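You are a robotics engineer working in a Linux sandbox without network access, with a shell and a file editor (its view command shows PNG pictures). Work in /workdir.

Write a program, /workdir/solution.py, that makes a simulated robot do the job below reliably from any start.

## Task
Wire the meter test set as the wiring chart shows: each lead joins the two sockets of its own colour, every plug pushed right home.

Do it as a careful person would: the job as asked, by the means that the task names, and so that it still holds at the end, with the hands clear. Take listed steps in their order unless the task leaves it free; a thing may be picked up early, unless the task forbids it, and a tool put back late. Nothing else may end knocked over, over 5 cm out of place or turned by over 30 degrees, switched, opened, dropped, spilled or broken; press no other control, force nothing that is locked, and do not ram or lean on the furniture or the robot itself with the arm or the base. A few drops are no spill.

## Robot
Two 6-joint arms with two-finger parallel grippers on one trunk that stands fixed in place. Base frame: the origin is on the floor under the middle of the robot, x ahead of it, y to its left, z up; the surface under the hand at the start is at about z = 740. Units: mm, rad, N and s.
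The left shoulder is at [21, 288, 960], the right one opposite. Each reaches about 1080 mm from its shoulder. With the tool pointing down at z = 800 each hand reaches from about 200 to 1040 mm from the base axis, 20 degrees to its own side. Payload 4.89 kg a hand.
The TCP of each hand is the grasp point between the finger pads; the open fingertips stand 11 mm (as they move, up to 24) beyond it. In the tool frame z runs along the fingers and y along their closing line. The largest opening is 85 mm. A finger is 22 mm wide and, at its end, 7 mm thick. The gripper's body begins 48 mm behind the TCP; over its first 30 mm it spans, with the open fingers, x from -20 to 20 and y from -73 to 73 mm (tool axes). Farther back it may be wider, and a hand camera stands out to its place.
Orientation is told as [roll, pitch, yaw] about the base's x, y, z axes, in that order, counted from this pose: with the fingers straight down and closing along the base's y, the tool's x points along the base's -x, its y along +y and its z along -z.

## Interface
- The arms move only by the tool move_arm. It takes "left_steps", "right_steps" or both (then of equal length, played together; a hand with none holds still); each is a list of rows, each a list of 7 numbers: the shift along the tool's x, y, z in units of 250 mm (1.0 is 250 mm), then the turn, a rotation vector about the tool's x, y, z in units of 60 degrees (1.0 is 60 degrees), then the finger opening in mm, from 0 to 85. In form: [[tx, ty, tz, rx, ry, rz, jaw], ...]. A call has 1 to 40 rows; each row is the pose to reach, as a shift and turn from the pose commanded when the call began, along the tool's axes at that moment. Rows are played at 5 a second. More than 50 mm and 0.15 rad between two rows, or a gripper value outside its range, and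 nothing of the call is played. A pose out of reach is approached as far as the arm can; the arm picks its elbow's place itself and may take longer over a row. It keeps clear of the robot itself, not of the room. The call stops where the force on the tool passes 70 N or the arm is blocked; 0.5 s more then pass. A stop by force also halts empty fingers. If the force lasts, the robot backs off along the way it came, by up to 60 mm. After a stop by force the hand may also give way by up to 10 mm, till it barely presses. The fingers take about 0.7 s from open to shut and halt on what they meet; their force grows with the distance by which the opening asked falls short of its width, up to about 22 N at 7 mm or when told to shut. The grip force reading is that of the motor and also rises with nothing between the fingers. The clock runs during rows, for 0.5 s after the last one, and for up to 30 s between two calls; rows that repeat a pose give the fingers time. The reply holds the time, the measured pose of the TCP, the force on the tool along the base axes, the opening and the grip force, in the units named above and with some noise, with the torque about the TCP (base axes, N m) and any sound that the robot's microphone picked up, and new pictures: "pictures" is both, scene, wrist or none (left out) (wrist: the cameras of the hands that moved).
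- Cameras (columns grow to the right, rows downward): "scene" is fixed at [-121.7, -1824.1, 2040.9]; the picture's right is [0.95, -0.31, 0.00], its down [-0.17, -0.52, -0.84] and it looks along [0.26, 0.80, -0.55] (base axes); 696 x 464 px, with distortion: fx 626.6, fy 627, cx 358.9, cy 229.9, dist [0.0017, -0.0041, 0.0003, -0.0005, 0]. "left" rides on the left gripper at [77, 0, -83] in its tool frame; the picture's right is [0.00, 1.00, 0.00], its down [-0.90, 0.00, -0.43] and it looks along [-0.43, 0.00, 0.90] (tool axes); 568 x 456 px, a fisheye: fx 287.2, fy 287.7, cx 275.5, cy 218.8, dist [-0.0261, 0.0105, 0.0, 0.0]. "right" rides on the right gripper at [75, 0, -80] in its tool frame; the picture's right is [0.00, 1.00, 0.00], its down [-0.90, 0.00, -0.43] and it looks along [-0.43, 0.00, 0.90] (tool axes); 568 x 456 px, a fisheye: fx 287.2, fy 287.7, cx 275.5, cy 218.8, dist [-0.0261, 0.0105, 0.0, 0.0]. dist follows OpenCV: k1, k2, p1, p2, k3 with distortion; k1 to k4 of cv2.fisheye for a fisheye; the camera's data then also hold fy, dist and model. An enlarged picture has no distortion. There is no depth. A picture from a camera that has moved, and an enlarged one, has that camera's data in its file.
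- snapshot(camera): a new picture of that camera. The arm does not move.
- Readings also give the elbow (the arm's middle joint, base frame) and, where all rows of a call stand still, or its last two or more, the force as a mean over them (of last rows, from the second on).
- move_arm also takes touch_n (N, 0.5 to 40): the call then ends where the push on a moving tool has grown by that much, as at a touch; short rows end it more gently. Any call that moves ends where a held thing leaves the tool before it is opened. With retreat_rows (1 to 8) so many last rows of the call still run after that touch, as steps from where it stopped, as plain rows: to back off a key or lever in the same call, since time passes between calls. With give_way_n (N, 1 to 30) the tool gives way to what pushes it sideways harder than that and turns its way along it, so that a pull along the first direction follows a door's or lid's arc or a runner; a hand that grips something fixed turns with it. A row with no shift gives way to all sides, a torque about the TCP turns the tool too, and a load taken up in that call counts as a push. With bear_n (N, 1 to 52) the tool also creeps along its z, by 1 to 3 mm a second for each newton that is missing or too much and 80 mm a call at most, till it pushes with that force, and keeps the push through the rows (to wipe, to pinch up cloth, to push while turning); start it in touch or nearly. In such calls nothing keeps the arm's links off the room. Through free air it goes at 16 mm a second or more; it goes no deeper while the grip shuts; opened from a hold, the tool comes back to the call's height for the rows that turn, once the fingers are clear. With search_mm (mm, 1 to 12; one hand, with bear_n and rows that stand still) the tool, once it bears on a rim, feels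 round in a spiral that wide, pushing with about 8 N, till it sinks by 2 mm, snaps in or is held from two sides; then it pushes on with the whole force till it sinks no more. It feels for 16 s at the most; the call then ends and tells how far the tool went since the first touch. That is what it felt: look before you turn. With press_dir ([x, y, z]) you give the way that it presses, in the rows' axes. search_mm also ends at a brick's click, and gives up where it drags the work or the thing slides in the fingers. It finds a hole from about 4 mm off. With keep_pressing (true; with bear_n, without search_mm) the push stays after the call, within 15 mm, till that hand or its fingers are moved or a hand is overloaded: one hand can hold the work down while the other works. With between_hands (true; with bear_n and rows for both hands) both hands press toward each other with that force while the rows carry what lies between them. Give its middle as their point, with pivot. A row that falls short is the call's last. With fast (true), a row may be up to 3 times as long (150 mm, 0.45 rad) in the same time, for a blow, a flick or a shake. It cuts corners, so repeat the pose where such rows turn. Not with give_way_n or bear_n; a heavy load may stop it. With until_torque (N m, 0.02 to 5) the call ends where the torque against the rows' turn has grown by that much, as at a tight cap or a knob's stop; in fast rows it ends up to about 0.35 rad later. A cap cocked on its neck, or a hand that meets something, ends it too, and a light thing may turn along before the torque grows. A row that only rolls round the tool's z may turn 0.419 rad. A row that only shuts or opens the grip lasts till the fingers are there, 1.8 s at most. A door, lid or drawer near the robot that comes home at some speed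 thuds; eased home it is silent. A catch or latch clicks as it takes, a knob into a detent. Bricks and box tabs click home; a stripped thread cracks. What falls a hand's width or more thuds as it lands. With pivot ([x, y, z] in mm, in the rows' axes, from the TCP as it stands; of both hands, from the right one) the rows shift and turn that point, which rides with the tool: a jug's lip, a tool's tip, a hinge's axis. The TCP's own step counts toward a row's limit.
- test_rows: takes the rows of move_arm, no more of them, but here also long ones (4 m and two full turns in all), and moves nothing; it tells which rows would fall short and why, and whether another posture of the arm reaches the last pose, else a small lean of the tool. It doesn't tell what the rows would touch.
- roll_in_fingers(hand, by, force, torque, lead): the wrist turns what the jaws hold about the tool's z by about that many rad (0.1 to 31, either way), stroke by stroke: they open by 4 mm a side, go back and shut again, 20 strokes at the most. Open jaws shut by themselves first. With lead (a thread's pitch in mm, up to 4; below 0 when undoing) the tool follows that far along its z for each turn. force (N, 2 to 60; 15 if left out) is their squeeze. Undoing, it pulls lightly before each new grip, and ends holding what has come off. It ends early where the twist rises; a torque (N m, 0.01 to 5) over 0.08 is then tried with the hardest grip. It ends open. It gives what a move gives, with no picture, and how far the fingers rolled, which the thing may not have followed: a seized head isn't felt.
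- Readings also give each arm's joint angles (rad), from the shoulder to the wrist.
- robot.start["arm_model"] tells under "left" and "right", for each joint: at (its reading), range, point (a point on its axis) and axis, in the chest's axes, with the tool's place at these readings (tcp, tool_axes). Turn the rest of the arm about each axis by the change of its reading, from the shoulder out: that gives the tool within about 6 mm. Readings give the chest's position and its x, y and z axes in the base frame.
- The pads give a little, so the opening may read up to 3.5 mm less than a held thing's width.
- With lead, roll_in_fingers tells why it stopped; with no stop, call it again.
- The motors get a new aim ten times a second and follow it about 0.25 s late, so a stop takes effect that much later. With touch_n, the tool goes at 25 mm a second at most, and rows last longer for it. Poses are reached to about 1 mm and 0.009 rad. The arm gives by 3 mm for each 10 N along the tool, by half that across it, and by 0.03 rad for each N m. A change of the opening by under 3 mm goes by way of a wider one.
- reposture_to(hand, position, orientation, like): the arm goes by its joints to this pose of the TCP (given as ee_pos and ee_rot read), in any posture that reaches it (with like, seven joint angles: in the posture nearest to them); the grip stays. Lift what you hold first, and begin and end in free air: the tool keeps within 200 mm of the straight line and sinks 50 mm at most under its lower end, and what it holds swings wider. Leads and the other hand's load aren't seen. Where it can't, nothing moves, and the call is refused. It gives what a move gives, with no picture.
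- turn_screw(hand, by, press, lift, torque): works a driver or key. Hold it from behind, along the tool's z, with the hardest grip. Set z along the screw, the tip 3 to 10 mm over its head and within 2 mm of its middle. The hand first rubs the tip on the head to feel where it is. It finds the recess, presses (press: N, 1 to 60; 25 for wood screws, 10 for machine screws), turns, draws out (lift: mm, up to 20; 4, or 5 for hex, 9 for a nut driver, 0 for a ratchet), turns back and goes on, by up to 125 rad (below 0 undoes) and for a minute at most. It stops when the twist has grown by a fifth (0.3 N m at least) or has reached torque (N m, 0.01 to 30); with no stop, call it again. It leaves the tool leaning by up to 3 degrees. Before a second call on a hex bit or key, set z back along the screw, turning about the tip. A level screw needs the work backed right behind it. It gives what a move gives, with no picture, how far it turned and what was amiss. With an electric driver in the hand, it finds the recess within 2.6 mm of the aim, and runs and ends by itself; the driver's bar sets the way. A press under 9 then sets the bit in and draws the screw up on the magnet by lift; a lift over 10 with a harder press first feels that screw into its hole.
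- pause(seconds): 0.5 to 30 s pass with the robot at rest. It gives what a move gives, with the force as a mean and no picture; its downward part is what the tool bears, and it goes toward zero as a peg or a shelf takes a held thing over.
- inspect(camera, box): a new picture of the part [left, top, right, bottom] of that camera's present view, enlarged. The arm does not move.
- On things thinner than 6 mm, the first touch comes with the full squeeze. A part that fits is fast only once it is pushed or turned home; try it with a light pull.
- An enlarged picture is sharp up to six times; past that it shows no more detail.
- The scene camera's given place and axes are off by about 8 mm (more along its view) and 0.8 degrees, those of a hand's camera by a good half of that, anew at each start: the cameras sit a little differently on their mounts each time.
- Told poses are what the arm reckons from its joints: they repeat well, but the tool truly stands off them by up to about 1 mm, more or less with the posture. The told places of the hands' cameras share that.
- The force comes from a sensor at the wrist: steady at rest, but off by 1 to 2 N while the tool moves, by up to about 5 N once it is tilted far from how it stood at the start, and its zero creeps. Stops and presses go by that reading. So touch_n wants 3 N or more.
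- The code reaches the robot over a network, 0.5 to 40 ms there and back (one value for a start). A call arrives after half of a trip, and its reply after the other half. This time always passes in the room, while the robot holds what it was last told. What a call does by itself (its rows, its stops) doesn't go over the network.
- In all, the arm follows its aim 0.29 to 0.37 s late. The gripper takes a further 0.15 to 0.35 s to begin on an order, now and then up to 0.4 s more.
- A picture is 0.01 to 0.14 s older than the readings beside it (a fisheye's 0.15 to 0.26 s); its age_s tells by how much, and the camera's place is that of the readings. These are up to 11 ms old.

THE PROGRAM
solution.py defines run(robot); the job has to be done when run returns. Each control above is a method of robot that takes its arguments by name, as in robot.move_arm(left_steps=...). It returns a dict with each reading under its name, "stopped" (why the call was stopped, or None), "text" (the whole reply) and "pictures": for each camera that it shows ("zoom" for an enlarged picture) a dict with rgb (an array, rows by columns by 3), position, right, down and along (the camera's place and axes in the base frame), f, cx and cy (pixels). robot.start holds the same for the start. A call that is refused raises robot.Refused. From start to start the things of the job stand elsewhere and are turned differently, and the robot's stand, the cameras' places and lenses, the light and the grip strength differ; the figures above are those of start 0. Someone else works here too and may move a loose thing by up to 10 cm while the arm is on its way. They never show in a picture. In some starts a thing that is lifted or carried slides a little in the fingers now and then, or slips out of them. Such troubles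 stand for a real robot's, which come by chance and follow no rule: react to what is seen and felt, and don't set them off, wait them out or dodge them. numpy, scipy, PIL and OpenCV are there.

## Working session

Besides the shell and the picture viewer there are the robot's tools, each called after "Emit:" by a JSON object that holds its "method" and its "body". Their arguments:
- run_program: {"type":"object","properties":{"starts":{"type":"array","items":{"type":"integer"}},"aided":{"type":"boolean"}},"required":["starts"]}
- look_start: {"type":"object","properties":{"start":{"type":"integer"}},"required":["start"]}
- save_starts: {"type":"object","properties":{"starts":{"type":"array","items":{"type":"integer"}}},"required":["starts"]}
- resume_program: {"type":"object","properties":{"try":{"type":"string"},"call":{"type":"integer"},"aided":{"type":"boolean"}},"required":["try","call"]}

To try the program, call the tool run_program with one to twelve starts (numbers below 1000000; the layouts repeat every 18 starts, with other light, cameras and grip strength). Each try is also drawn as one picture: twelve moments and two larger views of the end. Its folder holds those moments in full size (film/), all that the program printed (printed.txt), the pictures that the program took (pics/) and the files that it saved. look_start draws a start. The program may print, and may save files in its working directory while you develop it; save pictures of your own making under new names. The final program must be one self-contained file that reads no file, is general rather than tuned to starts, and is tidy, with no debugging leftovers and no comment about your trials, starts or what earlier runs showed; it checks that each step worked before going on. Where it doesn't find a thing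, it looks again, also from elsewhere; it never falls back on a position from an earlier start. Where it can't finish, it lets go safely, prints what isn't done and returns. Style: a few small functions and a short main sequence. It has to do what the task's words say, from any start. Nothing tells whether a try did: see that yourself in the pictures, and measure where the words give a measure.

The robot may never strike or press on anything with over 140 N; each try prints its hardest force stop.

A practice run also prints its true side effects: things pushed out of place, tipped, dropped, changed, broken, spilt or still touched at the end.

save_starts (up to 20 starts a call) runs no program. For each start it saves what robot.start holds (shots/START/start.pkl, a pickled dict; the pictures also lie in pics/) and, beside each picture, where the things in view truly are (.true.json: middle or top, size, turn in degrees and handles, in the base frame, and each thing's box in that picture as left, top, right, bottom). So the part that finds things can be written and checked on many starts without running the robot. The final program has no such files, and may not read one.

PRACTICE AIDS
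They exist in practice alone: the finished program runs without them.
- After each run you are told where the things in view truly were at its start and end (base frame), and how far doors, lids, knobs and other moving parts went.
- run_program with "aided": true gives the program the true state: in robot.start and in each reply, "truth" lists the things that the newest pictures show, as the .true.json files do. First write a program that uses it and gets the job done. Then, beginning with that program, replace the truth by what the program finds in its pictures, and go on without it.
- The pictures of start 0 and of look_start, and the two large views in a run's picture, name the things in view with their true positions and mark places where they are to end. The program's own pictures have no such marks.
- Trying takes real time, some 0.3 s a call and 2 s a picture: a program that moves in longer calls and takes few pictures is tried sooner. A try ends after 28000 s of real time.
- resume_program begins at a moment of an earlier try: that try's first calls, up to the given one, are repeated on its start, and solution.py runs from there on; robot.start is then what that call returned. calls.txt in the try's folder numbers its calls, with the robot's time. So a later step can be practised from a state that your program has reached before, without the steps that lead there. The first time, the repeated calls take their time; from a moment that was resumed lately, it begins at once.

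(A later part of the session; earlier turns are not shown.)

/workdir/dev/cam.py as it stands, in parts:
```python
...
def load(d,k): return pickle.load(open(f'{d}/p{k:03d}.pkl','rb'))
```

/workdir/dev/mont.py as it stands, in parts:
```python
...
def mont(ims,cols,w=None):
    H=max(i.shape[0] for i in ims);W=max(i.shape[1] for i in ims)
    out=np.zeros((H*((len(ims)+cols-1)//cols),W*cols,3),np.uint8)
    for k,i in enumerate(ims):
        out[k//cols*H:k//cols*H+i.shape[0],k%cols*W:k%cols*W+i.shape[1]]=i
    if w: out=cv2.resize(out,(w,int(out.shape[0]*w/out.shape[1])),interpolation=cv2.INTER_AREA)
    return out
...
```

View /workdir/v/m.png

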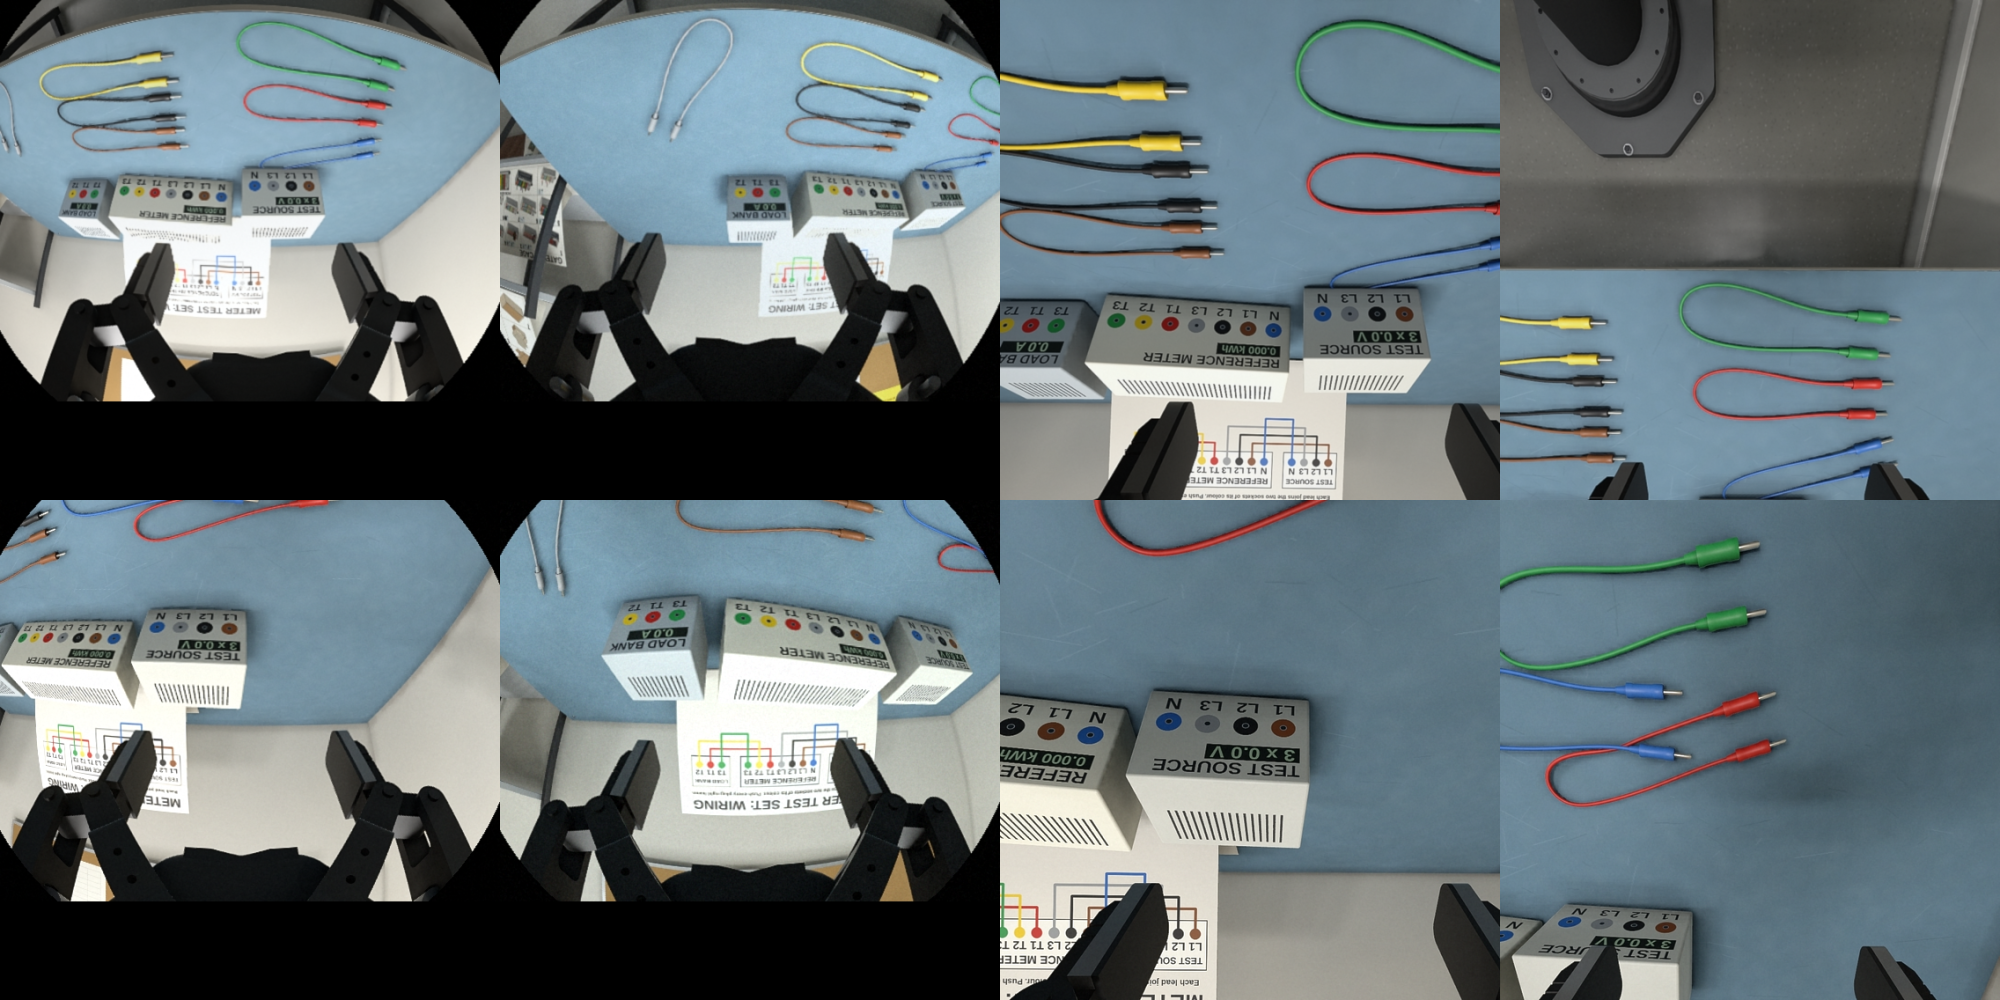

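```bash
cd /workdir && cat > dev/core.py <<'EOF'
"""Wires the meter test set: every lead joins the two sockets of its own colour."""
import cv2
import numpy as np
from scipy.optimize import least_squares
from scipy.spatial.transform import Rotation

BENCH_Z = 740.0
SOCKET_HEIGHT, SOCKET_PITCH, DISC_RADIUS = 45.0, 34.0, 10.0
UP = np.array([0.0, 0.0, 1.0])
TOOL_DOWN = np.diag([-1.0, 1.0, -1.0])

# The sockets of each instrument from left to right, as on the wiring chart.
CHART = {
    "source": ["brown", "black", "grey", "blue"],
    "meter": ["blue", "brown", "black", "grey", "red", "yellow", "green"],
    "load": ["green", "red", "yellow"],
}
PRINT_RGB = {"brown": (135, 78, 42), "black": (32, 32, 32), "grey": (140, 140, 142),
             "blue": (42, 95, 180), "red": (195, 38, 38), "yellow": (220, 190, 40),
             "green": (45, 145, 68), "panel": (180, 178, 170)}


def heading(yaw):
    return np.array([np.cos(yaw), np.sin(yaw), 0.0])


def leftward(yaw):
    return heading(yaw + np.pi / 2)


def tool_axes(yaw=0.0, lean=0.0):
    """Fingers down, swung forward by lean, the whole turned by yaw."""
    return Rotation.from_euler("yz", [-lean, yaw]).as_matrix() @ TOOL_DOWN


class View:
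    """A picture with its camera's pose, corrected by the mount's error (shift, turn)."""

    def __init__(self, picture, mount=np.zeros(6)):
        self.picture = picture
        told = np.array([picture[k] for k in ("right", "down", "along")], float).T
        self.position = np.array(picture["position"], float) + told @ mount[:3]
        self.axes = told @ Rotation.from_rotvec(mount[3:]).as_matrix()
        self.focal = np.array([picture["f"], picture.get("fy", picture["f"])])
        self.centre = np.array([picture["cx"], picture["cy"]])
        self.log_rgb = None

    def project(self, points):
        q = (np.asarray(points, float) - self.position) @ self.axes
        if self.picture.get("model") == "fisheye":
            off = np.maximum(np.hypot(q[..., 0], q[..., 1]), 1e-9)
            angle = np.arctan2(off, q[..., 2])
            bent = angle * np.polyval([*self.picture["dist"][3::-1], 1.0], angle ** 2)
            scale = bent / off
        else:
            scale = 1 / np.maximum(q[..., 2], 1e-3)
        return q[..., :2] * scale[..., None] * self.focal + self.centre

    def sample(self, points):
        """Log colours where these points appear; NaN outside the picture."""
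        if self.log_rgb is None:
            self.log_rgb = np.log(self.picture["rgb"].astype(np.float32) + 20)
        uv = self.project(points).astype(np.float32)
        grid = uv.reshape(-1, uv.shape[-2], 2)
        out = cv2.remap(self.log_rgb, grid, None, cv2.INTER_LINEAR, borderValue=[np.nan] * 3)
        return out.reshape(*uv.shape[:-1], 3)


def plane_grid(origin, first, second, half_first, half_second, step):
    a = np.arange(-half_first, half_first + step / 2, step)
    b = np.arange(-half_second, half_second + step / 2, step)
    return origin + a[:, None, None] * first + b[None, :, None] * second


def socket_offsets(name):
    count = len(CHART[name])
    return ((count - 1) / 2 - np.arange(count)) * SOCKET_PITCH


def socket_places(name, panel):
    """panel is the middle of the row of sockets and the yaw of the way into them."""
    return panel[:3] + socket_offsets(name)[:, None] * leftward(panel[3])


def match_panel(view, name, around, half_x, half_y):
    """The place near `around` that best shows this instrument's row of colours, and its score."""
    along = socket_offsets(name)
    gaps = np.r_[along + SOCKET_PITCH / 2, along[-1] - SOCKET_PITCH / 2]
    offsets = np.r_[along - 4, along + 4, gaps]
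    wanted = np.log(np.array([PRINT_RGB[c] for c in CHART[name] * 2 + ["panel"] * len(gaps)]) + 20.0)
    wanted = (wanted - wanted.mean(0)).astype(np.float32)
    step, best = 2.0, (-1.0, None)
    shifts = np.round((offsets - offsets.min()) / step).astype(int)
    for yaw in np.radians(np.arange(-24, 25, 2)):
        grid = plane_grid(around, heading(yaw), leftward(yaw), half_x, half_y + offsets.max(), step)
        image = cv2.GaussianBlur(view.sample(grid), (5, 3), 0)
        width = image.shape[1] - shifts.max()
        seen = np.stack([image[:, s:s + width] for s in shifts])
        seen -= seen.mean(0)
        score = np.einsum("kijc,kc->ij", seen, wanted) / np.linalg.norm(wanted)
        score = np.nan_to_num(score / np.sqrt(np.einsum("kijc,kijc->ij", seen, seen) + 0.3))
        i, j = np.unravel_index(score.argmax(), score.shape)
        if score[i, j] > best[0]:
            best = (score[i, j], np.r_[grid[i, j] - offsets.min() * leftward(yaw), yaw])
    return best


def fit_disc(view, centre, yaw):
    """The middle of the coloured disc near `centre`, in the panel's plane; None if unclear."""
    side = leftward(yaw)
    angles = np.linspace(0, 2 * np.pi, 60, endpoint=False)
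    ring = np.c_[np.cos(angles), np.sin(angles)]
    spokes = ring @ np.array([side, UP])
    for reach in (3.0, 1.2):
        radii = np.arange(DISC_RADIUS - reach, DISC_RADIUS + reach, 0.1)
        profile = cv2.blur(view.sample(centre + spokes[:, None] * radii[:, None]), (5, 1))
        slope = np.linalg.norm(np.gradient(profile, axis=1), axis=2)
        if np.isnan(slope).any():
            return None
        weight = np.clip(slope - 0.6 * slope.max(1, keepdims=True), 0, None) + 1e-12
        edge = weight @ radii / weight.sum(1)
        fit = least_squares(lambda p: ring @ p[:2] + p[2] - edge, [0, 0, DISC_RADIUS],
                            loss="cauchy", f_scale=0.15)
        centre = centre + fit.x[0] * side + fit.x[1] * UP
    return (centre, fit.x[2], np.mean(np.abs(fit.fun) < 0.3))


def sight_sockets(view, name, panel, slack=12.0):
    """Pixel places of the sockets that this view shows clearly, by their number in the row."""
    side, step = leftward(panel[3]), 0.5
    radius = np.hypot(*np.mgrid[-26:27, -26:27]) * step
    kernel = (radius < DISC_RADIUS) / np.sum(radius < DISC_RADIUS)
    rim = (radius > DISC_RADIUS) & (radius < DISC_RADIUS + 3)
    kernel = (kernel - rim / rim.sum()).astype(np.float32)
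    places, total = socket_places(name, panel), 0
    for colour, place in zip(CHART[name], places):
        patch = view.sample(plane_grid(place, side, UP, slack + 13, slack + 13, step))
        contrast = np.log(np.add(PRINT_RGB[colour], 20) / np.add(PRINT_RGB["panel"], 20))
        if not np.isnan(patch).any():
            total = total + cv2.filter2D((patch @ contrast).astype(np.float32), -1, kernel)[26:-26, 26:-26]
    if np.isscalar(total):
        return {}
    shift = np.array(np.unravel_index(total.argmax(), total.shape)) * step - slack
    found = {k: fit_disc(view, place + shift[0] * side + shift[1] * UP, panel[3]) for k, place in enumerate(places)}
    return found
EOF
cat > dev/t1.py <<'EOF'
import sys,time; sys.path.insert(0,'dev')
from core import *; from cam import load
np.set_printoptions(precision=2,suppress=True,linewidth=200)
for s in (1,2,4,5,7,10,12,13):
    for k in (0,1):
        t=time.time()
        v=View(load(f'runs/004_start{s}',k)['pic'])
        sc,m=match_panel(v,'meter',np.array([720,40,785.]),200,220)
        a=match_panel(v,'source',m[:3]+leftward(m[3])*235,70,60)
        b=match_panel(v,'load',m[:3]-leftward(m[3])*215,70,60)
        print(s,k,'%.2f'%sc,m,'%.2f'%a[0],a[1],'%.2f'%b[0],b[1],'%.1fs'%(time.time()-t))
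v=View(load(f'runs/003_start0',1)['pic'])
sc,m=match_panel(View(load(f'runs/003_start0',0)['pic']),'meter',np.array([720,40,785.]),200,220)
print(sc,m)
for k,x in sight_sockets(v,'meter',m).items(): print(k,x)
EOF
python3 dev/t1.py
```

```text
1 0 0.98 [692.16  44.97 785.    -0.03] 0.98 [707.18 268.28 785.     0.07] 0.96 [ 696.23 -157.48  785.      0.03] 1.5s
1 1 0.97 [687.67  31.12 785.    -0.03] 0.97 [695.27 245.89 785.     0.07] 0.97 [ 701.87 -174.98  785.      0.03] 0.9s
2 0 0.95 [584. -64. 785.   0.] 0.98 [616.26 164.12 785.     0.03] 0.49 [ 640.55 -208.1   785.      0.17] 1.4s
2 1 0.96 [576. -64. 785.   0.] 0.96 [604.35 166.97 785.     0.07] 0.97 [ 575.41 -268.82  785.     -0.14] 1.5s
4 0 0.97 [722.13  41.86 785.    -0.07] 0.98 [744.53 264.28 785.     0.  ] 0.95 [ 733.89 -193.7   785.      0.03] 1.5s
4 1 0.96 [732.25  43.15 785.    -0.07] 0.95 [728.87 252.9  785.    -0.07] 0.96 [ 727.39 -174.97  785.      0.03] 1.5s
5 0 0.97 [788.32  95.03 785.    -0.14] 0.97 [758.58 315.91 785.    -0.03] 0.96 [ 776.32 -115.25  785.      0.03] 1.5s
5 1 0.96 [777.59  90.48 785.    -0.14] 0.96 [746.29 307.19 785.     0.  ] 0.97 [ 779.66 -128.43  785.      0.  ] 1.5s
7 0 0.95 [587.75 -79.46 785.    -0.03] 0.98 [569.95 147.4  785.     0.  ] 0.41 [ 643.59 -227.34  785.      0.1 ] 1.2s
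7 1 0.97 [586.03 -71.39 785.    -0.03] 0.95 [566.53 154.49 785.     0.03] 0.97 [ 576.53 -276.26  785.      0.  ] 1.5s
10 0 0.97 [600.59 -62.38 785.    -0.14] 0.98 [603.23 170.43 785.    -0.07] 0.27 [ 588.42 -207.1   785.      0.35] 0.8s
10 1 0.97 [601.42 -56.44 785.    -0.14] 0.96 [602.07 176.51 785.    -0.07] 0.97 [ 577.5  -279.34  785.      0.  ] 1.4s
12 0 0.97 [715.54  -4.18 785.     0.03] 0.97 [734.11 220.52 785.     0.07] 0.94 [ 705.46 -204.81  785.      0.1 ] 1.3s
12 1 0.97 [731.74  -9.62 785.     0.03] 0.97 [747.48 226.91 785.     0.07] 0.97 [ 729.6  -234.83  785.      0.03] 1.4s
13 0 0.92 [590.02 -41.13 785.    -0.07] 0.97 [578.99 176.33 785.     0.03] 0.28 [ 585.93 -186.49  785.      0.38] 0.8s
13 1 0.97 [599.1 -57.9 785.   -0.1] 0.97 [580.25 158.29 785.     0.03] 0.97 [ 596.48 -267.03  785.      0.03] 0.8s
0.9773156 [597.45 -49.67 785.    -0.07]
0 (array([604.4 ,  49.73, 789.92]), np.float64(10.507932311752276), np.float64(1.0))
1 (array([602.08,  16.63, 789.94]), np.float64(10.554789078437727), np.float64(1.0))
2 (array([599.77, -16.5 , 789.97]), np.float64(10.512616282439962), np.float64(1.0))
3 None
4 None
5 None
6 None
```

```bash
cd /workdir && python3 - <<'EOF'
s=open('dev/core.py').read()
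s=s.replace("SOCKET_HEIGHT, SOCKET_PITCH, DISC_RADIUS = 45.0, 34.0, 10.0","SOCKET_HEIGHT, SOCKET_PITCH, DISC_RADIUS = 45.0, 34.0, 10.8")
s=s.replace("""    return (centre, fit.x[2], np.mean(np.abs(fit.fun) < 0.3))
""","""    return centre if np.mean(np.abs(fit.fun) < 0.3) > 0.8 else None
""")
s=s.replace("""    return found
""","""    return {k: view.project(place) for k, place in found.items() if place is not None}


def adjust(sightings, panels):
    \"\"\"The camera's mount error and the panels' poses that best explain all sightings.\"\"\"
    names = sorted({name for _, name, _ in sightings})

    def misfit(x):
        out = [x[:3] / 20, x[3:6] * 5]
        for picture, name, pixels in sightings:
            view, panel = View(picture, x[:6]), x[6 + 4 * names.index(name):][:4]
            places = socket_places(name, panel)[list(pixels)]
            size = np.linalg.norm(places - view.position, axis=1, keepdims=True) / picture["f"]
            out.append(((view.project(places) - list(pixels.values())) * size).ravel())
        return np.concatenate(out)

    start = np.concatenate([np.zeros(6)] + [panels[name] for name in names])
    fit = least_squares(misfit, start, loss="soft_l1", f_scale=0.3, x_scale="jac")
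    return fit.x[:6], dict(zip(names, fit.x[6:].reshape(-1, 4))), np.median(np.abs(fit.fun[6:]))


class Hand:
    \"\"\"One arm with its gripper and camera, moved by poses in the base frame.\"\"\"

    def __init__(self, robot, name):
        self.robot, self.name, self.reading = robot, name, robot.start
        self.jaw, self.mount, self.panels = 85.0, np.zeros(6), {}
        self.lens = dict(robot.start["pictures"][name])
        camera = View(self.lens)
        self.camera_position = (camera.position - self.position) @ self.axes
        self.camera_axes = self.axes.T @ camera.axes

    def read(self, what):
        return np.array(self.reading[f"{self.name}_{what}"], float)

    @property
    def position(self):
        return self.read("ee_pos")

    @property
    def axes(self):
        return Rotation.from_euler("xyz", self.read("ee_rot")).as_matrix() @ TOOL_DOWN

    def rows(self, path, step):
        start, base = self.position, self.axes
        here, axes, rows = start, base, []
        for there, goal in path:
            turn = Rotation.from_matrix(axes.T @ goal).as_rotvec()
            count = int(max(np.linalg.norm(there - here) / step, np.linalg.norm(turn) / 0.14)) + 1
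            for part in np.arange(1, count + 1) / count:
                shift = (here + (there - here) * part - start) @ base
                swing = Rotation.from_matrix(base.T @ axes) * Rotation.from_rotvec(turn * part)
                rows.append([*(shift / 250).tolist(), *(swing.as_rotvec() * 3 / np.pi).tolist(), self.jaw])
            here, axes = there, goal
        return rows

    def move(self, *path, step=45.0, hold=0, **options):
        \"\"\"Follows the (position, axes) pairs; returns why it was stopped, if it was.\"\"\"
        rows = self.rows(path, step)
        rows += rows[-1:] * hold
        self.reading = self.robot.move_arm(**{f"{self.name}_steps": rows}, **options)
        return self.reading["stopped"]

    def grip(self, opening):
        self.jaw = float(opening)
        self.reading = self.robot.move_arm(**{f"{self.name}_steps": [[0.0] * 6 + [self.jaw]] * 2})

    def look(self, points=None):
        \"\"\"The camera's whole picture, or an enlarged one that takes in these points.\"\"\"
        if points is None:
            return View(self.robot.snapshot(camera=self.name)["pictures"][self.name], self.mount)
        right, down, along = (self.axes @ self.camera_axes).T
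        lens = dict(self.lens, position=self.position + self.axes @ self.camera_position,
                    right=right, down=down, along=along)
        pixels = View(lens, self.mount).project(points)
        size = np.array(lens["rgb"].shape[1::-1])
        low = np.clip(pixels.min(0) - 4, 0, size - 40)
        high = np.clip(pixels.max(0) + 4, low + 40, size)
        box = [int(v) for v in (*low, *high)]
        return View(self.robot.inspect(camera=self.name, box=box)["pictures"]["zoom"], self.mount)

    def facing(self, target, distance, yaw, lean):
        \"\"\"The pose from which the camera has the target in the middle of its picture.\"\"\"
        axes = tool_axes(yaw, lean)
        return target - axes @ (self.camera_position + self.camera_axes[:, 2] * distance), axes
""")
open('dev/core.py','w').write(s)
EOF
cat > dev/e3.py <<'EOF'
import pickle, time
np.set_printoptions(precision=2,suppress=True,linewidth=200)
def st(h, tag=''):
    print(tag, h.name, h.reading['time_s'], h.position, h.read('ee_rot')*1000, 'F', h.read('force'), 'T', h.read('ft_torque'), 'jaw', h.read('opening'), h.read('grasp_force'), h.reading['stopped'])
def run(robot):
    L, R = Hand(robot,'left'), Hand(robot,'right')
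    R.move((np.array([420,-520,1050.]), tool_axes()))
    L.move((np.array([470,100,1000.]), tool_axes(0,0.6)))
    v = L.look()
    P = {}
    sc, P['meter'] = match_panel(v,'meter',np.array([720,40,785.]),200,220); m = P['meter']
    P['source'] = match_panel(v,'source',m[:3]+leftward(m[3])*235,70,60)[1]
    P['load'] = match_panel(v,'load',m[:3]-leftward(m[3])*215,70,60)[1]
    print(P)
    out = {}
    for h, names, park in ((L, ['source','meter'], 520), (R, ['load','meter'], -520)):
        S = []
        for name in names:
            for d, yaw, lean in ((230,-0.6,0.55),(260,0,0.05),(230,0.6,0.55),(220,0,0.7)):
                h.move(h.facing(P[name][:3], d, P[name][3]+yaw, lean), hold=1); st(h)
                pl = socket_places(name, P[name])
                v = h.look(np.concatenate([pl+UP*25+leftward(0)*25, pl-UP*25-leftward(0)*25]))
                px = sight_sockets(v, name, P[name]); print(name, list(px))
                if px: S.append((v.picture, name, px))
        h.mount, h.panels, err = adjust(S, P)
        print(h.mount[:3], np.degrees(h.mount[3:]), h.panels, err)
        out[h.name] = dict(S=S, mount=h.mount, panels=h.panels, P=P)
        h.move((np.array([420,park,1050.]), tool_axes()))
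    pickle.dump(out, open('cal.pkl','wb'))
EOF
cat dev/core.py dev/e3.py > solution.py
```

```text
(no output)
```

Emit:
{"method": "run_program", "body": {"starts": [0,5]}}

```text
start 0: the program ran to its end; ended at 46 s after 37 calls; force stops 0; side effects: none; picture: runs/005_start0/film.png
truly, at the start (base frame, mm): brown test lead middle [497.0, -214.0, 743.0]; brown test plug middle [434.0, -109.0, 746.0], turned 24.0 degrees; brown test plug middle [470.0, -93.0, 746.0], turned 24.0 degrees; black test lead middle [380.0, -145.0, 744.0]; black test plug middle [370.0, -24.0, 746.0], turned -3.0 degrees; black test plug middle [411.0, -26.0, 746.0], turned -3.0 degrees; grey test lead middle [345.0, -418.0, 744.0]; grey test plug middle [467.0, -409.0, 746.0], turned -95.0 degrees; grey test plug middle [464.0, -449.0, 746.0], turned -95.0 degrees; blue test lead middle [425.0, 123.0, 744.0]; blue test plug middle [457.0, 240.0, 746.0], turned -24.0 degrees; blue test plug middle [493.0, 224.0, 746.0], turned -24.0 degrees; red test lead middle [402.0, 138.0, 745.0]; red test plug middle [376.0, 257.0, 746.0], turned 4.0 degrees; red test plug middle [416.0, 260.0, 746.0], turned 4.0 degrees; yellow test lead middle [317.0, -145.0, 743.0]
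truly, at the end (base frame, mm): brown test lead middle [497.0, -214.0, 743.0]; brown test plug middle [434.0, -109.0, 746.0], turned 24.0 degrees; brown test plug middle [470.0, -93.0, 746.0], turned 24.0 degrees; black test lead middle [380.0, -145.0, 744.0]; black test plug middle [370.0, -24.0, 746.0], turned -3.0 degrees; black test plug middle [411.0, -26.0, 746.0], turned -3.0 degrees; grey test lead middle [345.0, -418.0, 744.0]; grey test plug middle [467.0, -409.0, 746.0], turned -95.0 degrees; grey test plug middle [464.0, -449.0, 746.0], turned -95.0 degrees; blue test lead middle [425.0, 123.0, 744.0]; blue test plug middle [457.0, 240.0, 746.0], turned -24.0 degrees; blue test plug middle [493.0, 224.0, 746.0], turned -24.0 degrees; red test lead middle [402.0, 138.0, 745.0]; red test plug middle [376.0, 257.0, 746.0], turned 4.0 degrees; red test plug middle [416.0, 260.0, 746.0], turned 4.0 degrees; yellow test lead middle [317.0, -145.0, 743.0]
 , -51.94, 785.  ,  -0.07]), 'source': array([585.67, 170.38, 785.  ,   0.24]), 'load': array([ 600.92, -283.92,  785.  ,    0.03])}
 left 6.0 [506.7 198.6 878.9] [  -2. -551. -356.] F [0.2 0.6 0.3] T [-0.09  0.04 -0.04] jaw 85.1 0.0 None
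source [0, 1, 2, 3]
 left 8.2 [543.5 159.  934.2] [ -2. -47. 246.] F [-0.2  0.5 -0.2] T [-0.09 -0.02 -0.02] jaw 85.1 0.0 None
source [0, 1, 2, 3]
 left 10.3 [531.2 106.8 878.9] [  -2. -555.  846.] F [-0.3  1.3  0.7] T [-0.23  0.01 -0.07] jaw 85.1 0.0 None
source [0, 1, 2]
 left 12.3 [501.  148.4 861.1] [   3. -693.  244.] F [ 0.9  0.5 -0.3] T [-0.08  0.05 -0.01] jaw 85.1 0.0 None
source [0, 1, 2, 3]
 left 14.7 [533.3  -0.9 879.6] [   3. -555. -675.] F [-0.3  0.8  1.2] T [-0.03  0.07 -0.03] jaw 85.1 0.2 None
meter [0, 1, 2, 3, 4, 5, 6]
 left 16.9 [558.6 -50.1 934.2] [  0. -51. -68.] F [-0.2  0.2 -0.2] T [-0.03 -0.02 -0.01] jaw 85.1 0.1 None
meter [0, 1, 2, 3, 4, 5, 6]
 left 19.1 [529.6 -96.  878.8] [  -3. -550.  529.] F [ 0.1  1.2 -0.2] T [-0.17  0.   -0.07] jaw 85.1 0.1 None
meter [0, 1, 2, 3, 4, 5, 6]
 left 21.1 [512.9 -46.7 861.8] [   0. -695.  -66.] F [0.3 0.9 0.1] T [-0.11  0.03 -0.08] jaw 85.1 0.0 None
meter [0, 1, 2, 3, 4, 5, 6]
[-5.53  1.43  6.76] [0.42 0.11 0.38] {'meter': array([607.53, -56.8 , 783.22,  -0.09]), 'source': array([585.79, 165.93, 782.94,   0.26])} 0.054229407445477835
 right 27.3 [ 526.  -238.   880.4] [  -5. -548. -560.] F [ 1.6 -1.1 -0.1] T [0.17 0.15 0.05] jaw 85.1 0.0 None
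load [0, 1, 2]
 right 29.4 [ 556.1 -286.2  938.2] [  0. -54.  32.] F [-0.5  0.9  0.1] T [-0.12 -0.04 -0.04] jaw 85.1 0.0 None
load []
 right 31.6 [ 530.  -336.1  882. ] [   0. -548.  637.] F [0.1 0.8 0.8] T [-0.12  0.06 -0.09] jaw 85.1 0.0 None
load [0, 1, 2]
 right 33.5 [ 508.8 -287.3  863.9] [  -4. -703.   39.] F [ 1.5 -0.4  0. ] T [0.07 0.13 0.04] jaw 85.1 0.0 None
load [0, 1, 2]
 right 35.9 [532.9   1.7 882.3] [   3. -548. -677.] F [ 2.2 -1.3 -0.5] T [0.15 0.19 0.01] jaw 85.1 0.0 None
meter [1, 2, 3]
 right 38.1 [557.1 -49.1 938.7] [  1. -51. -66.] F [ 0.2  1.2 -0.2] T [-0.2   0.03 -0.05] jaw 85.1 0.1 None
meter [1, 2, 3]
 right 40.3 [525.  -96.7 881.5] [   0. -544.  527.] F [0.1 1.1 0.9] T [-0.13  0.07 -0.1 ] jaw 85.1 0.1 None
meter [3]
 right 42.3 [509.4 -45.5 863.8] [   2. -702.  -70.] F [ 1.8 -1.  -0.2] T [0.13 0.16 0.09] jaw 85.1 0.0 None
meter [1, 2, 3]
[  3.49   3.1  -14.79] [-0.21 -0.1   0.77] {'load': array([ 601.11, -279.59,  781.63,    0.06]), 'meter': array([608.35, -57.81, 781.96,  -0.1 ])} 0.125277906930924

start 5: the program ran to its end; ended at 48 s after 37 calls; force stops 0; side effects: none; picture: runs/005_start5/film.png
truly, at the start (base frame, mm): brown test lead middle [651.0, -6.0, 743.0]; brown test plug middle [636.0, 115.0, 746.0], turned 0.0 degrees; brown test plug middle [676.0, 115.0, 746.0], turned 0.0 degrees; black test lead middle [583.0, 0.0, 744.0]; black test plug middle [567.0, 121.0, 746.0], turned 0.0 degrees; black test plug middle [607.0, 121.0, 746.0], turned 0.0 degrees; grey test lead middle [530.0, -228.0, 743.0]; grey test plug middle [644.0, -270.0, 746.0], turned -118.0 degrees; grey test plug middle [625.0, -306.0, 746.0], turned -119.0 degrees; blue test lead middle [714.0, 349.0, 743.0]; blue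 test plug middle [654.0, 456.0, 746.0], turned 20.0 degrees; blue test plug middle [692.0, 470.0, 746.0], turned 20.0 degrees; red test lead middle [586.0, 319.0, 743.0]; red test plug middle [568.0, 440.0, 746.0], turned 1.0 degrees; red test plug middle [608.0, 440.0, 746.0], turned 0.0 degrees; yellow test lead middle [517.0, 0.0, 743.0]
truly, at the end (base frame, mm): brown test lead middle [651.0, -6.0, 743.0]; brown test plug middle [636.0, 115.0, 746.0], turned 0.0 degrees; brown test plug middle [676.0, 115.0, 746.0], turned 0.0 degrees; black test lead middle [583.0, 0.0, 744.0]; black test plug middle [567.0, 121.0, 746.0], turned 0.0 degrees; black test plug middle [607.0, 121.0, 746.0], turned 0.0 degrees; grey test lead middle [530.0, -228.0, 743.0]; grey test plug middle [644.0, -270.0, 746.0], turned -118.0 degrees; grey test plug middle [625.0, -306.0, 746.0], turned -119.0 degrees; blue test lead middle [714.0, 349.0, 743.0]; blue test plug middle [654.0, 456.0, 746.0], turned 20.0 degrees; blue test plug middle [692.0, 470.0, 746.0], turned 20.0 degrees; red test lead middle [586.0, 319.0, 743.0]; red test plug middle [568.0, 440.0, 746.0], turned 1.0 degrees; red test plug middle [608.0, 440.0, 746.0], turned 0.0 degrees; yellow test lead middle [517.0, 0.0, 743.0]
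14]), 'source': array([757.05, 314.02, 785.  ,   0.  ]), 'load': array([ 772.66, -120.48,  785.  ,    0.07])}
 left 8.4 [690.7 361.2 878.9] [  -5. -555. -602.] F [-0.6 -0.1 -0.4] T [-0.05 -0.12  0.02] jaw 85.2 0.0 None
source [0, 1, 2, 3]
 left 10.6 [713.8 314.3 934.1] [  5. -49.   4.] F [-1.   0.1 -1.1] T [-0.02 -0.14 -0.01] jaw 85.2 0.0 None
source []
 left 12.7 [687.4 267.1 879.2] [   0. -552.  597.] F [ 0.5  0.  -0.4] T [-0.01  0.06  0.05] jaw 85.2 0.0 None
source [0, 1, 2, 3]
 left 14.6 [669.8 315.3 861.5] [   1. -703.   -2.] F [ 0.1 -0.8 -1.1] T [ 0.05 -0.09  0.07] jaw 85.2 0.0 None
source [0, 1, 2, 3]
 left 16.7 [725.3 152.2 878.6] [  -8. -546. -733.] F [-0.5  0.2 -0.6] T [-0.09 -0.11 -0.03] jaw 85.2 0.0 None
meter [0, 1, 2, 3, 4, 5]
 left 18.8 [744.2 102.  934.1] [   5.  -51. -143.] F [-0.4  0.2 -0.5] T [-0.03 -0.06 -0.02] jaw 85.2 0.1 None
meter [0, 1, 2, 3, 4, 5, 6]
 left 21.0 [710.7  58.4 879.5] [ -12. -550.  468.] F [0.1 0.1 0. ] T [-0.02  0.03  0.02] jaw 85.2 0.1 None
meter [1, 2, 3, 4]
 left 22.9 [699.8 108.4 861.9] [   7. -698. -147.] F [-0.1 -0.8 -0.5] T [ 0.05 -0.07  0.07] jaw 85.2 0.0 None
meter [0, 1, 2, 3, 4, 5, 6]
[-7.48 -4.58 -6.92] [-0.39  0.01 -0.3 ] {'meter': array([779.  ,  90.8 , 782.92,  -0.12]), 'source': array([745.48, 307.92, 784.34,   0.01])} 0.07125722468683131
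 right 29.8 [700.1 -78.9 878.4] [  -7. -552. -525.] F [-0.9  0.2 -1. ] T [-0.04 -0.16  0.  ] jaw 85.2 0.1 None
load [0]
 right 31.9 [ 730.2 -124.5  935.2] [  7. -49.  66.] F [-0.1  0.3 -0.1] T [-0.05 -0.01 -0.01] jaw 85.2 0.0 None
load []
 right 34.0 [ 708.2 -172.7  880.2] [  -7. -552.  674.] F [-1.   0.2  0. ] T [-0.05 -0.1  -0.04] jaw 85.2 0.1 None
load []
 right 35.9 [ 683.6 -127.1  862.4] [   2. -701.   72.] F [-1.   0.  -1.1] T [ 0.   -0.21 -0.03] jaw 85.2 0.0 None
load [0, 1, 2]
 right 38.2 [725.6 152.5 878.5] [  -9. -548. -735.] F [-0.5  0.3 -0.8] T [-0.06 -0.1  -0.02] jaw 85.2 0.1 None
meter [0, 1, 2, 3, 4, 5]
 right 40.4 [744.2 100.8 936.3] [   3.  -51. -141.] F [-0.2 -0.3 -0.4] T [ 0.05 -0.01  0.  ] jaw 85.2 0.0 None
meter []
 right 42.5 [711.4  57.6 879.6] [  -2. -545.  463.] F [-1.1  0.7 -0.4] T [-0.1  -0.15 -0.08] jaw 85.2 0.0 None
meter [1, 2, 3, 4, 5, 6]
 right 44.5 [699.1 107.  862.9] [   2. -707. -142.] F [-0.8  0.3 -1.1] T [-0.05 -0.19 -0.04] jaw 85.2 0.2 None
meter [0, 1, 2, 3, 4, 5, 6]
[-0.03  1.93 -8.33] [ 0.25 -0.59  0.26] {'load': array([ 779.98, -130.58,  781.95,   -0.01]), 'meter': array([778.56,  91.38, 781.86,  -0.13])} 0.06569903152509493
```

```bash
cd /workdir && cat > dev/t2.py <<'EOF'
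import sys,time,pickle,json,glob; sys.path.insert(0,'dev')
import core
from core import *; from mont import mont
np.set_printoptions(precision=3,suppress=True,linewidth=200)
for s in (0,5):
    D=pickle.load(open(f'runs/005_start{s}/cal.pkl','rb'))
    for h in D:
        S=D[h]['S']; names=sorted({n for _,n,_ in S})
        for free in ('', 'p','pf'):
            def mis(x):
                out=[x[:3]/200,x[3:6]*.5, [x[-1]*(0 if 'f' in free else 1e4), x[-2]*(0 if 'p' in free else 1e4)]]
                for pic,name,px in S:
                    pic=dict(pic,f=pic['f']*(1+x[-1]))
                    v=View(pic,x[:6]); pan=x[6+4*names.index(name):][:4]
                    pl=(pan[:3]+socket_offsets(name)[:,None]*(1+x[-2])*leftward(pan[3]))[list(px)]
                    size=np.linalg.norm(pl-v.position,axis=1,keepdims=True)/pic['f']
                    out.append(((v.project(pl)-list(px.values()))*size).ravel())
                return np.concatenate(out)
            f=least_squares(mis,np.r_[np.zeros(6),np.concatenate([D[h]['panels'][n] for n in names]),0,0],x_scale='jac')
            print(s,h,free.ljust(2),f.x[:3],np.degrees(f.x[3:6]),f.x[6:-2],34*(1+f.x[-2]),f.x[-1].round(4),f.fun[8:].std().round(3))
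fs=sorted(glob.glob('runs/005_start5/pics/*zoom.png'))
cv2.imwrite('v/m.png',mont([cv2.imread(fs[k]) for k in (1,8,10,13)],4,2000))
EOF
python3 dev/t2.py
```

```text
0 left    [-5.564  1.446  6.767] [0.419 0.116 0.38 ] [607.532 -56.8   783.222  -0.089 585.795 165.934 782.942   0.257] 33.999999715201355 0.0 0.089
0 left p  [-5.553  1.47   7.102] [0.421 0.116 0.38 ] [607.525 -56.792 783.24   -0.089 585.797 165.943 782.961   0.257] 33.94866059989044 0.0 0.089
0 left pf [-5.515  1.486  7.361] [0.412 0.114 0.38 ] [607.546 -56.771 783.278  -0.089 585.826 165.977 783.018   0.257] 33.77128439078297 0.0042 0.087
0 right    [  3.476   3.821 -15.086] [-0.083 -0.1    0.766] [ 601.107 -279.628  781.892    0.059  608.29   -57.794  782.203   -0.1  ] 33.99999977153398 -0.0 0.17
0 right p  [  3.716   3.869 -11.573] [-0.073 -0.166  0.785] [ 601.102 -279.672  781.994    0.058  608.202  -57.699  782.304   -0.101] 33.50841994719996 -0.0 0.169
0 right pf [  4.143   3.647 -10.14 ] [-0.114 -0.254  0.752] [ 601.057 -279.588  781.767    0.059  608.336  -57.917  782.077   -0.099] 34.46833578305902 -0.0336 0.166
5 left    [-7.404 -4.68  -6.89 ] [-0.398  0.01  -0.307] [779.     90.899 782.867  -0.118 745.487 308.045 784.337   0.005] 33.99999809160194 -0.0 0.164
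5 left p  [-7.304 -4.294 -4.012] [-0.359  0.003 -0.311] [779.125  90.926 783.089  -0.118 745.647 308.104 784.558   0.006] 33.57814245552307 0.0 0.162
5 left pf [-7.253 -4.147 -3.193] [-0.363  0.016 -0.307] [779.319  90.996 783.195  -0.118 745.853 308.19  784.684   0.006] 33.124763501898975 0.0106 0.16
5 right    [-0.017  2.161 -8.43 ] [ 0.264 -0.594  0.26 ] [ 779.977 -130.585  782.154   -0.013  778.56    91.387  782.062   -0.125] 33.999999905457244 -0.0 0.103
5 right p  [ 0.136  2.936 -3.388] [ 0.27  -0.635  0.279] [ 779.738 -130.358  783.122   -0.014  778.767   91.468  783.033   -0.126] 33.20482091543313 -0.0 0.102
5 right pf [0.207 2.996 0.674] [ 0.272 -0.658  0.296] [ 779.611 -130.245  783.254   -0.016  778.787   91.52   783.196   -0.127] 32.84066806906827 -0.008 0.1
```

View /workdir/v/m.png

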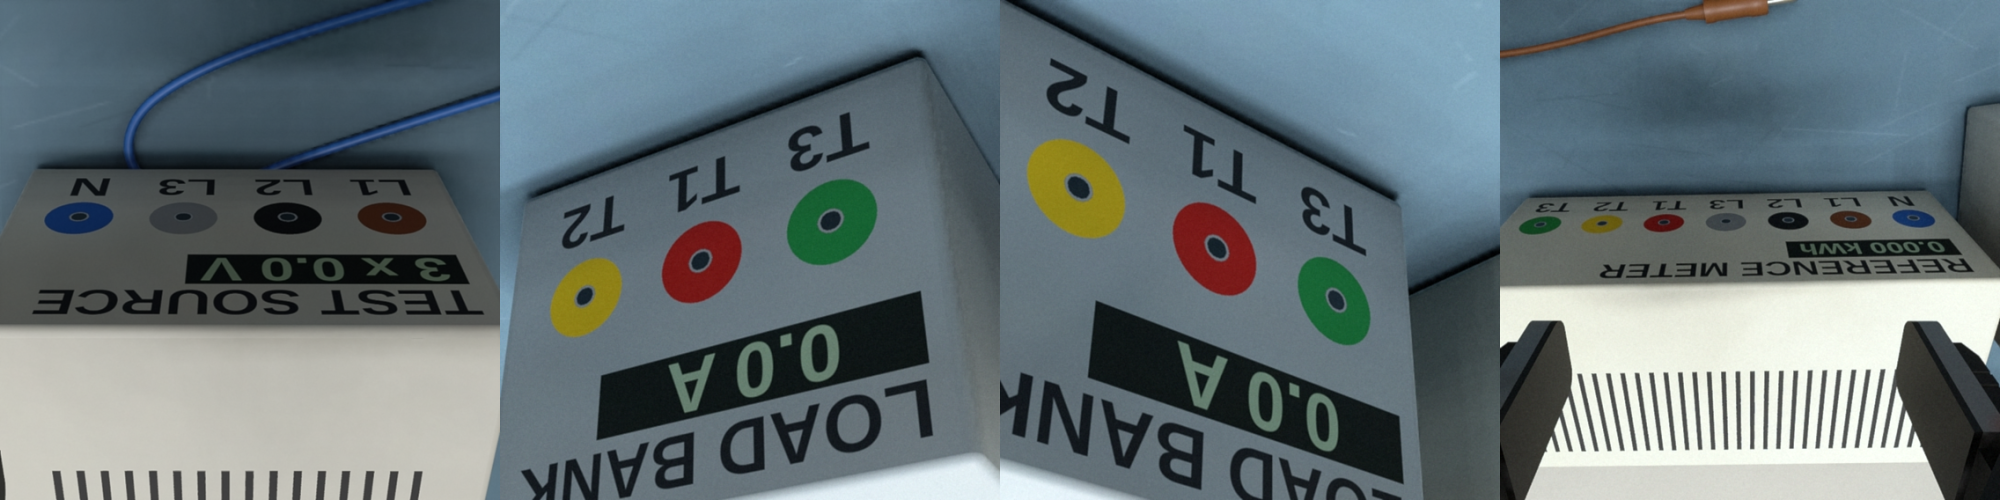

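```bash
cd /workdir && python3 - <<'EOF'
s=open('dev/core.py').read()
a=s.index("def sight_sockets"); b=s.index("def adjust")
s=s[:a]+'''def sight_sockets(view, name, panel, slack):
    """Pixel places of the sockets that this view shows clearly, by their number in the row."""
    side, step = leftward(panel[3]), 0.5
    radius = np.hypot(*np.mgrid[-27:28, -27:28]) * step
    rim = (radius > DISC_RADIUS) & (radius < DISC_RADIUS + 3)
    kernel = np.float32((radius < DISC_RADIUS) / np.sum(radius < DISC_RADIUS) - rim / rim.sum())
    places, total = socket_places(name, panel), 0
    for colour, place in zip(CHART[name], places):
        patch = view.sample(plane_grid(place, side, UP, slack + 13.5, slack + 13.5, step))
        contrast = np.log(np.add(PRINT_RGB[colour], 20) / np.add(PRINT_RGB["panel"], 20))
        likeness, seen = np.float32(np.nan_to_num(patch @ contrast)), np.float32(~np.isnan(patch[..., 0]))
        whole = cv2.filter2D(seen, -1, np.abs(kernel)) > 1.99
        total = total + (cv2.filter2D(likeness, -1, kernel) * whole)[27:-27, 27:-27]
    shift = np.array(np.unravel_index(total.argmax(), total.shape)) * step - slack
    found = {k: fit_disc(view, place + shift @ [side, UP], panel[3]) for k, place in enumerate(places)}
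    return {k: view.project(place) for k, place in found.items() if place is not None}


'''+s[b:]
s=s.replace('''def adjust(sightings, panels):
    """The camera's mount error and the panels' poses that best explain all sightings."""
    names = sorted({name for _, name, _ in sightings})
''','''def adjust(pictures, mount, panels, slack):
    """The camera's mount error and the panels' poses that best explain the (picture, name) pairs."""
    sightings = [(p, name, sight_sockets(View(p, mount), name, panels[name], slack)) for p, name in pictures]
    sightings = [s for s in sightings if s[2]]
    names = sorted({name for _, name, _ in sightings})
    print([len(s[2]) for s in sightings])
''').replace("np.concatenate([np.zeros(6)] + [panels","np.concatenate([mount] + [panels")
s=s.replace("BENCH_Z = 740.0\nSOCKET_HEIGHT, SOCKET_PITCH, DISC_RADIUS = 45.0","BENCH_Z = 740.0\nSOCKET_HEIGHT, SOCKET_PITCH, DISC_RADIUS = 43.0")
open('dev/core.py','w').write(s)
EOF
cat > dev/util.py <<'EOF'
import json,glob,cv2,numpy as np
def loadpic(f):
    d=json.load(open(f.replace('.png','.json')))
    d={k:(np.array(v) if isinstance(v,list) else v) for k,v in d.items()}
    d['rgb']=cv2.imread(f)[...,::-1].copy(); return d
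def pics(run,pat='*zoom.png'): return sorted(glob.glob(f'/workdir/runs/{run}/pics/{pat}'), key=lambda f:int(f.split('/')[-1].split('_')[0]))
EOF
cat > dev/t2.py <<'EOF'
import sys,time,pickle,json,glob; sys.path.insert(0,'dev')
import core
from core import *; from mont import mont; from util import *
np.set_printoptions(precision=3,suppress=True,linewidth=200)
for s in (0,5):
    D=pickle.load(open(f'runs/005_start{s}/cal.pkl','rb'))
    Z=[loadpic(f) for f in pics(f'005_start{s}')]
    for h,z,names in (('left',Z[:8],['source']*4+['meter']*4),('right',Z[8:],['load']*4+['meter']*4)):
        m,P=np.zeros(6),D[h]['P']
        for slack in (16,4):
            m,P,e=adjust(list(zip(z,names)),m,P,slack)
        print(s,h,m[:3],np.degrees(m[3:]),P,e)
        D[h]['mount']=m; D[h]['panels']=P
    pickle.dump({h:dict(mount=D[h]['mount'],panels=D[h]['panels']) for h in D},open(f'dev/cal{s}.pkl','wb'))
D=pickle.load(open('dev/cal0.pkl','rb'))
from cam import load
v=View(load('runs/003_start0',5)['pic'],D['left']['mount'])
img=np.exp(v.sample(plane_grid(np.array([411,-26,746.]),np.array([1,0,0.]),np.array([0,1,0.]),20,50,0.1)))-20
img=np.nan_to_num(img).clip(0,255).astype(np.uint8)[...,::-1].copy()
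for k in range(0,1001,100): cv2.line(img,(k,0),(k,400),(255,255,255),1)
cv2.line(img,(0,200),(1000,200),(255,255,255),1)
v=View(load('runs/003_start0',1)['pic'],D['left']['mount']); p=D['left']['panels']['meter']
im2=np.exp(v.sample(plane_grid(p[:3]+leftward(p[3])*80+UP*20,-UP,-leftward(p[3]),70,100,0.2)))-20
im2=np.nan_to_num(im2).clip(0,255).astype(np.uint8)[...,::-1].copy()
for k in range(0,701,50): cv2.line(im2,(0,k),(40,k),(0,0,255),1)
cv2.imwrite('v/m.png',np.vstack([img,im2]))
EOF
python3 dev/t2.py
```

```text
[4, 4, 3, 4, 7, 6, 7, 7]
[4, 4, 4, 4, 7, 7, 7, 7]
0 left [-5.415  1.434  6.765] [0.42  0.078 0.387] {'meter': array([607.532, -56.795, 783.196,  -0.09 ]), 'source': array([585.784, 165.898, 782.937,   0.258])} 0.05134965705253982
[3, 3, 3, 3, 3, 1, 3]
[3, 3, 3, 3, 7, 7, 7, 7]
0 right [  2.213   2.269 -14.52 ] [-0.241  0.248  0.309] {'load': array([ 600.821, -279.609,  780.941,    0.071]), 'meter': array([608.16 , -57.366, 781.382,  -0.086])} 0.11136008288637517
[4, 4, 3, 4, 6, 7, 5, 7]
[4, 4, 4, 4, 7, 7, 7, 7]
5 left [-7.272 -4.311 -7.01 ] [-0.359 -0.067 -0.305] {'meter': array([779.047,  90.674, 783.084,  -0.117]), 'source': array([745.449, 307.86 , 784.517,   0.006])} 0.06479472700364315
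[1, 1, 3, 6, 2, 6, 7]
[3, 3, 3, 3, 7, 7, 7, 7]
5 right [ 0.798  2.584 -8.712] [ 0.258 -0.791  0.359] {'load': array([ 780.599, -130.792,  782.587,   -0.009]), 'meter': array([778.51 ,  91.472, 782.579,  -0.128])} 0.10185246035093695
```

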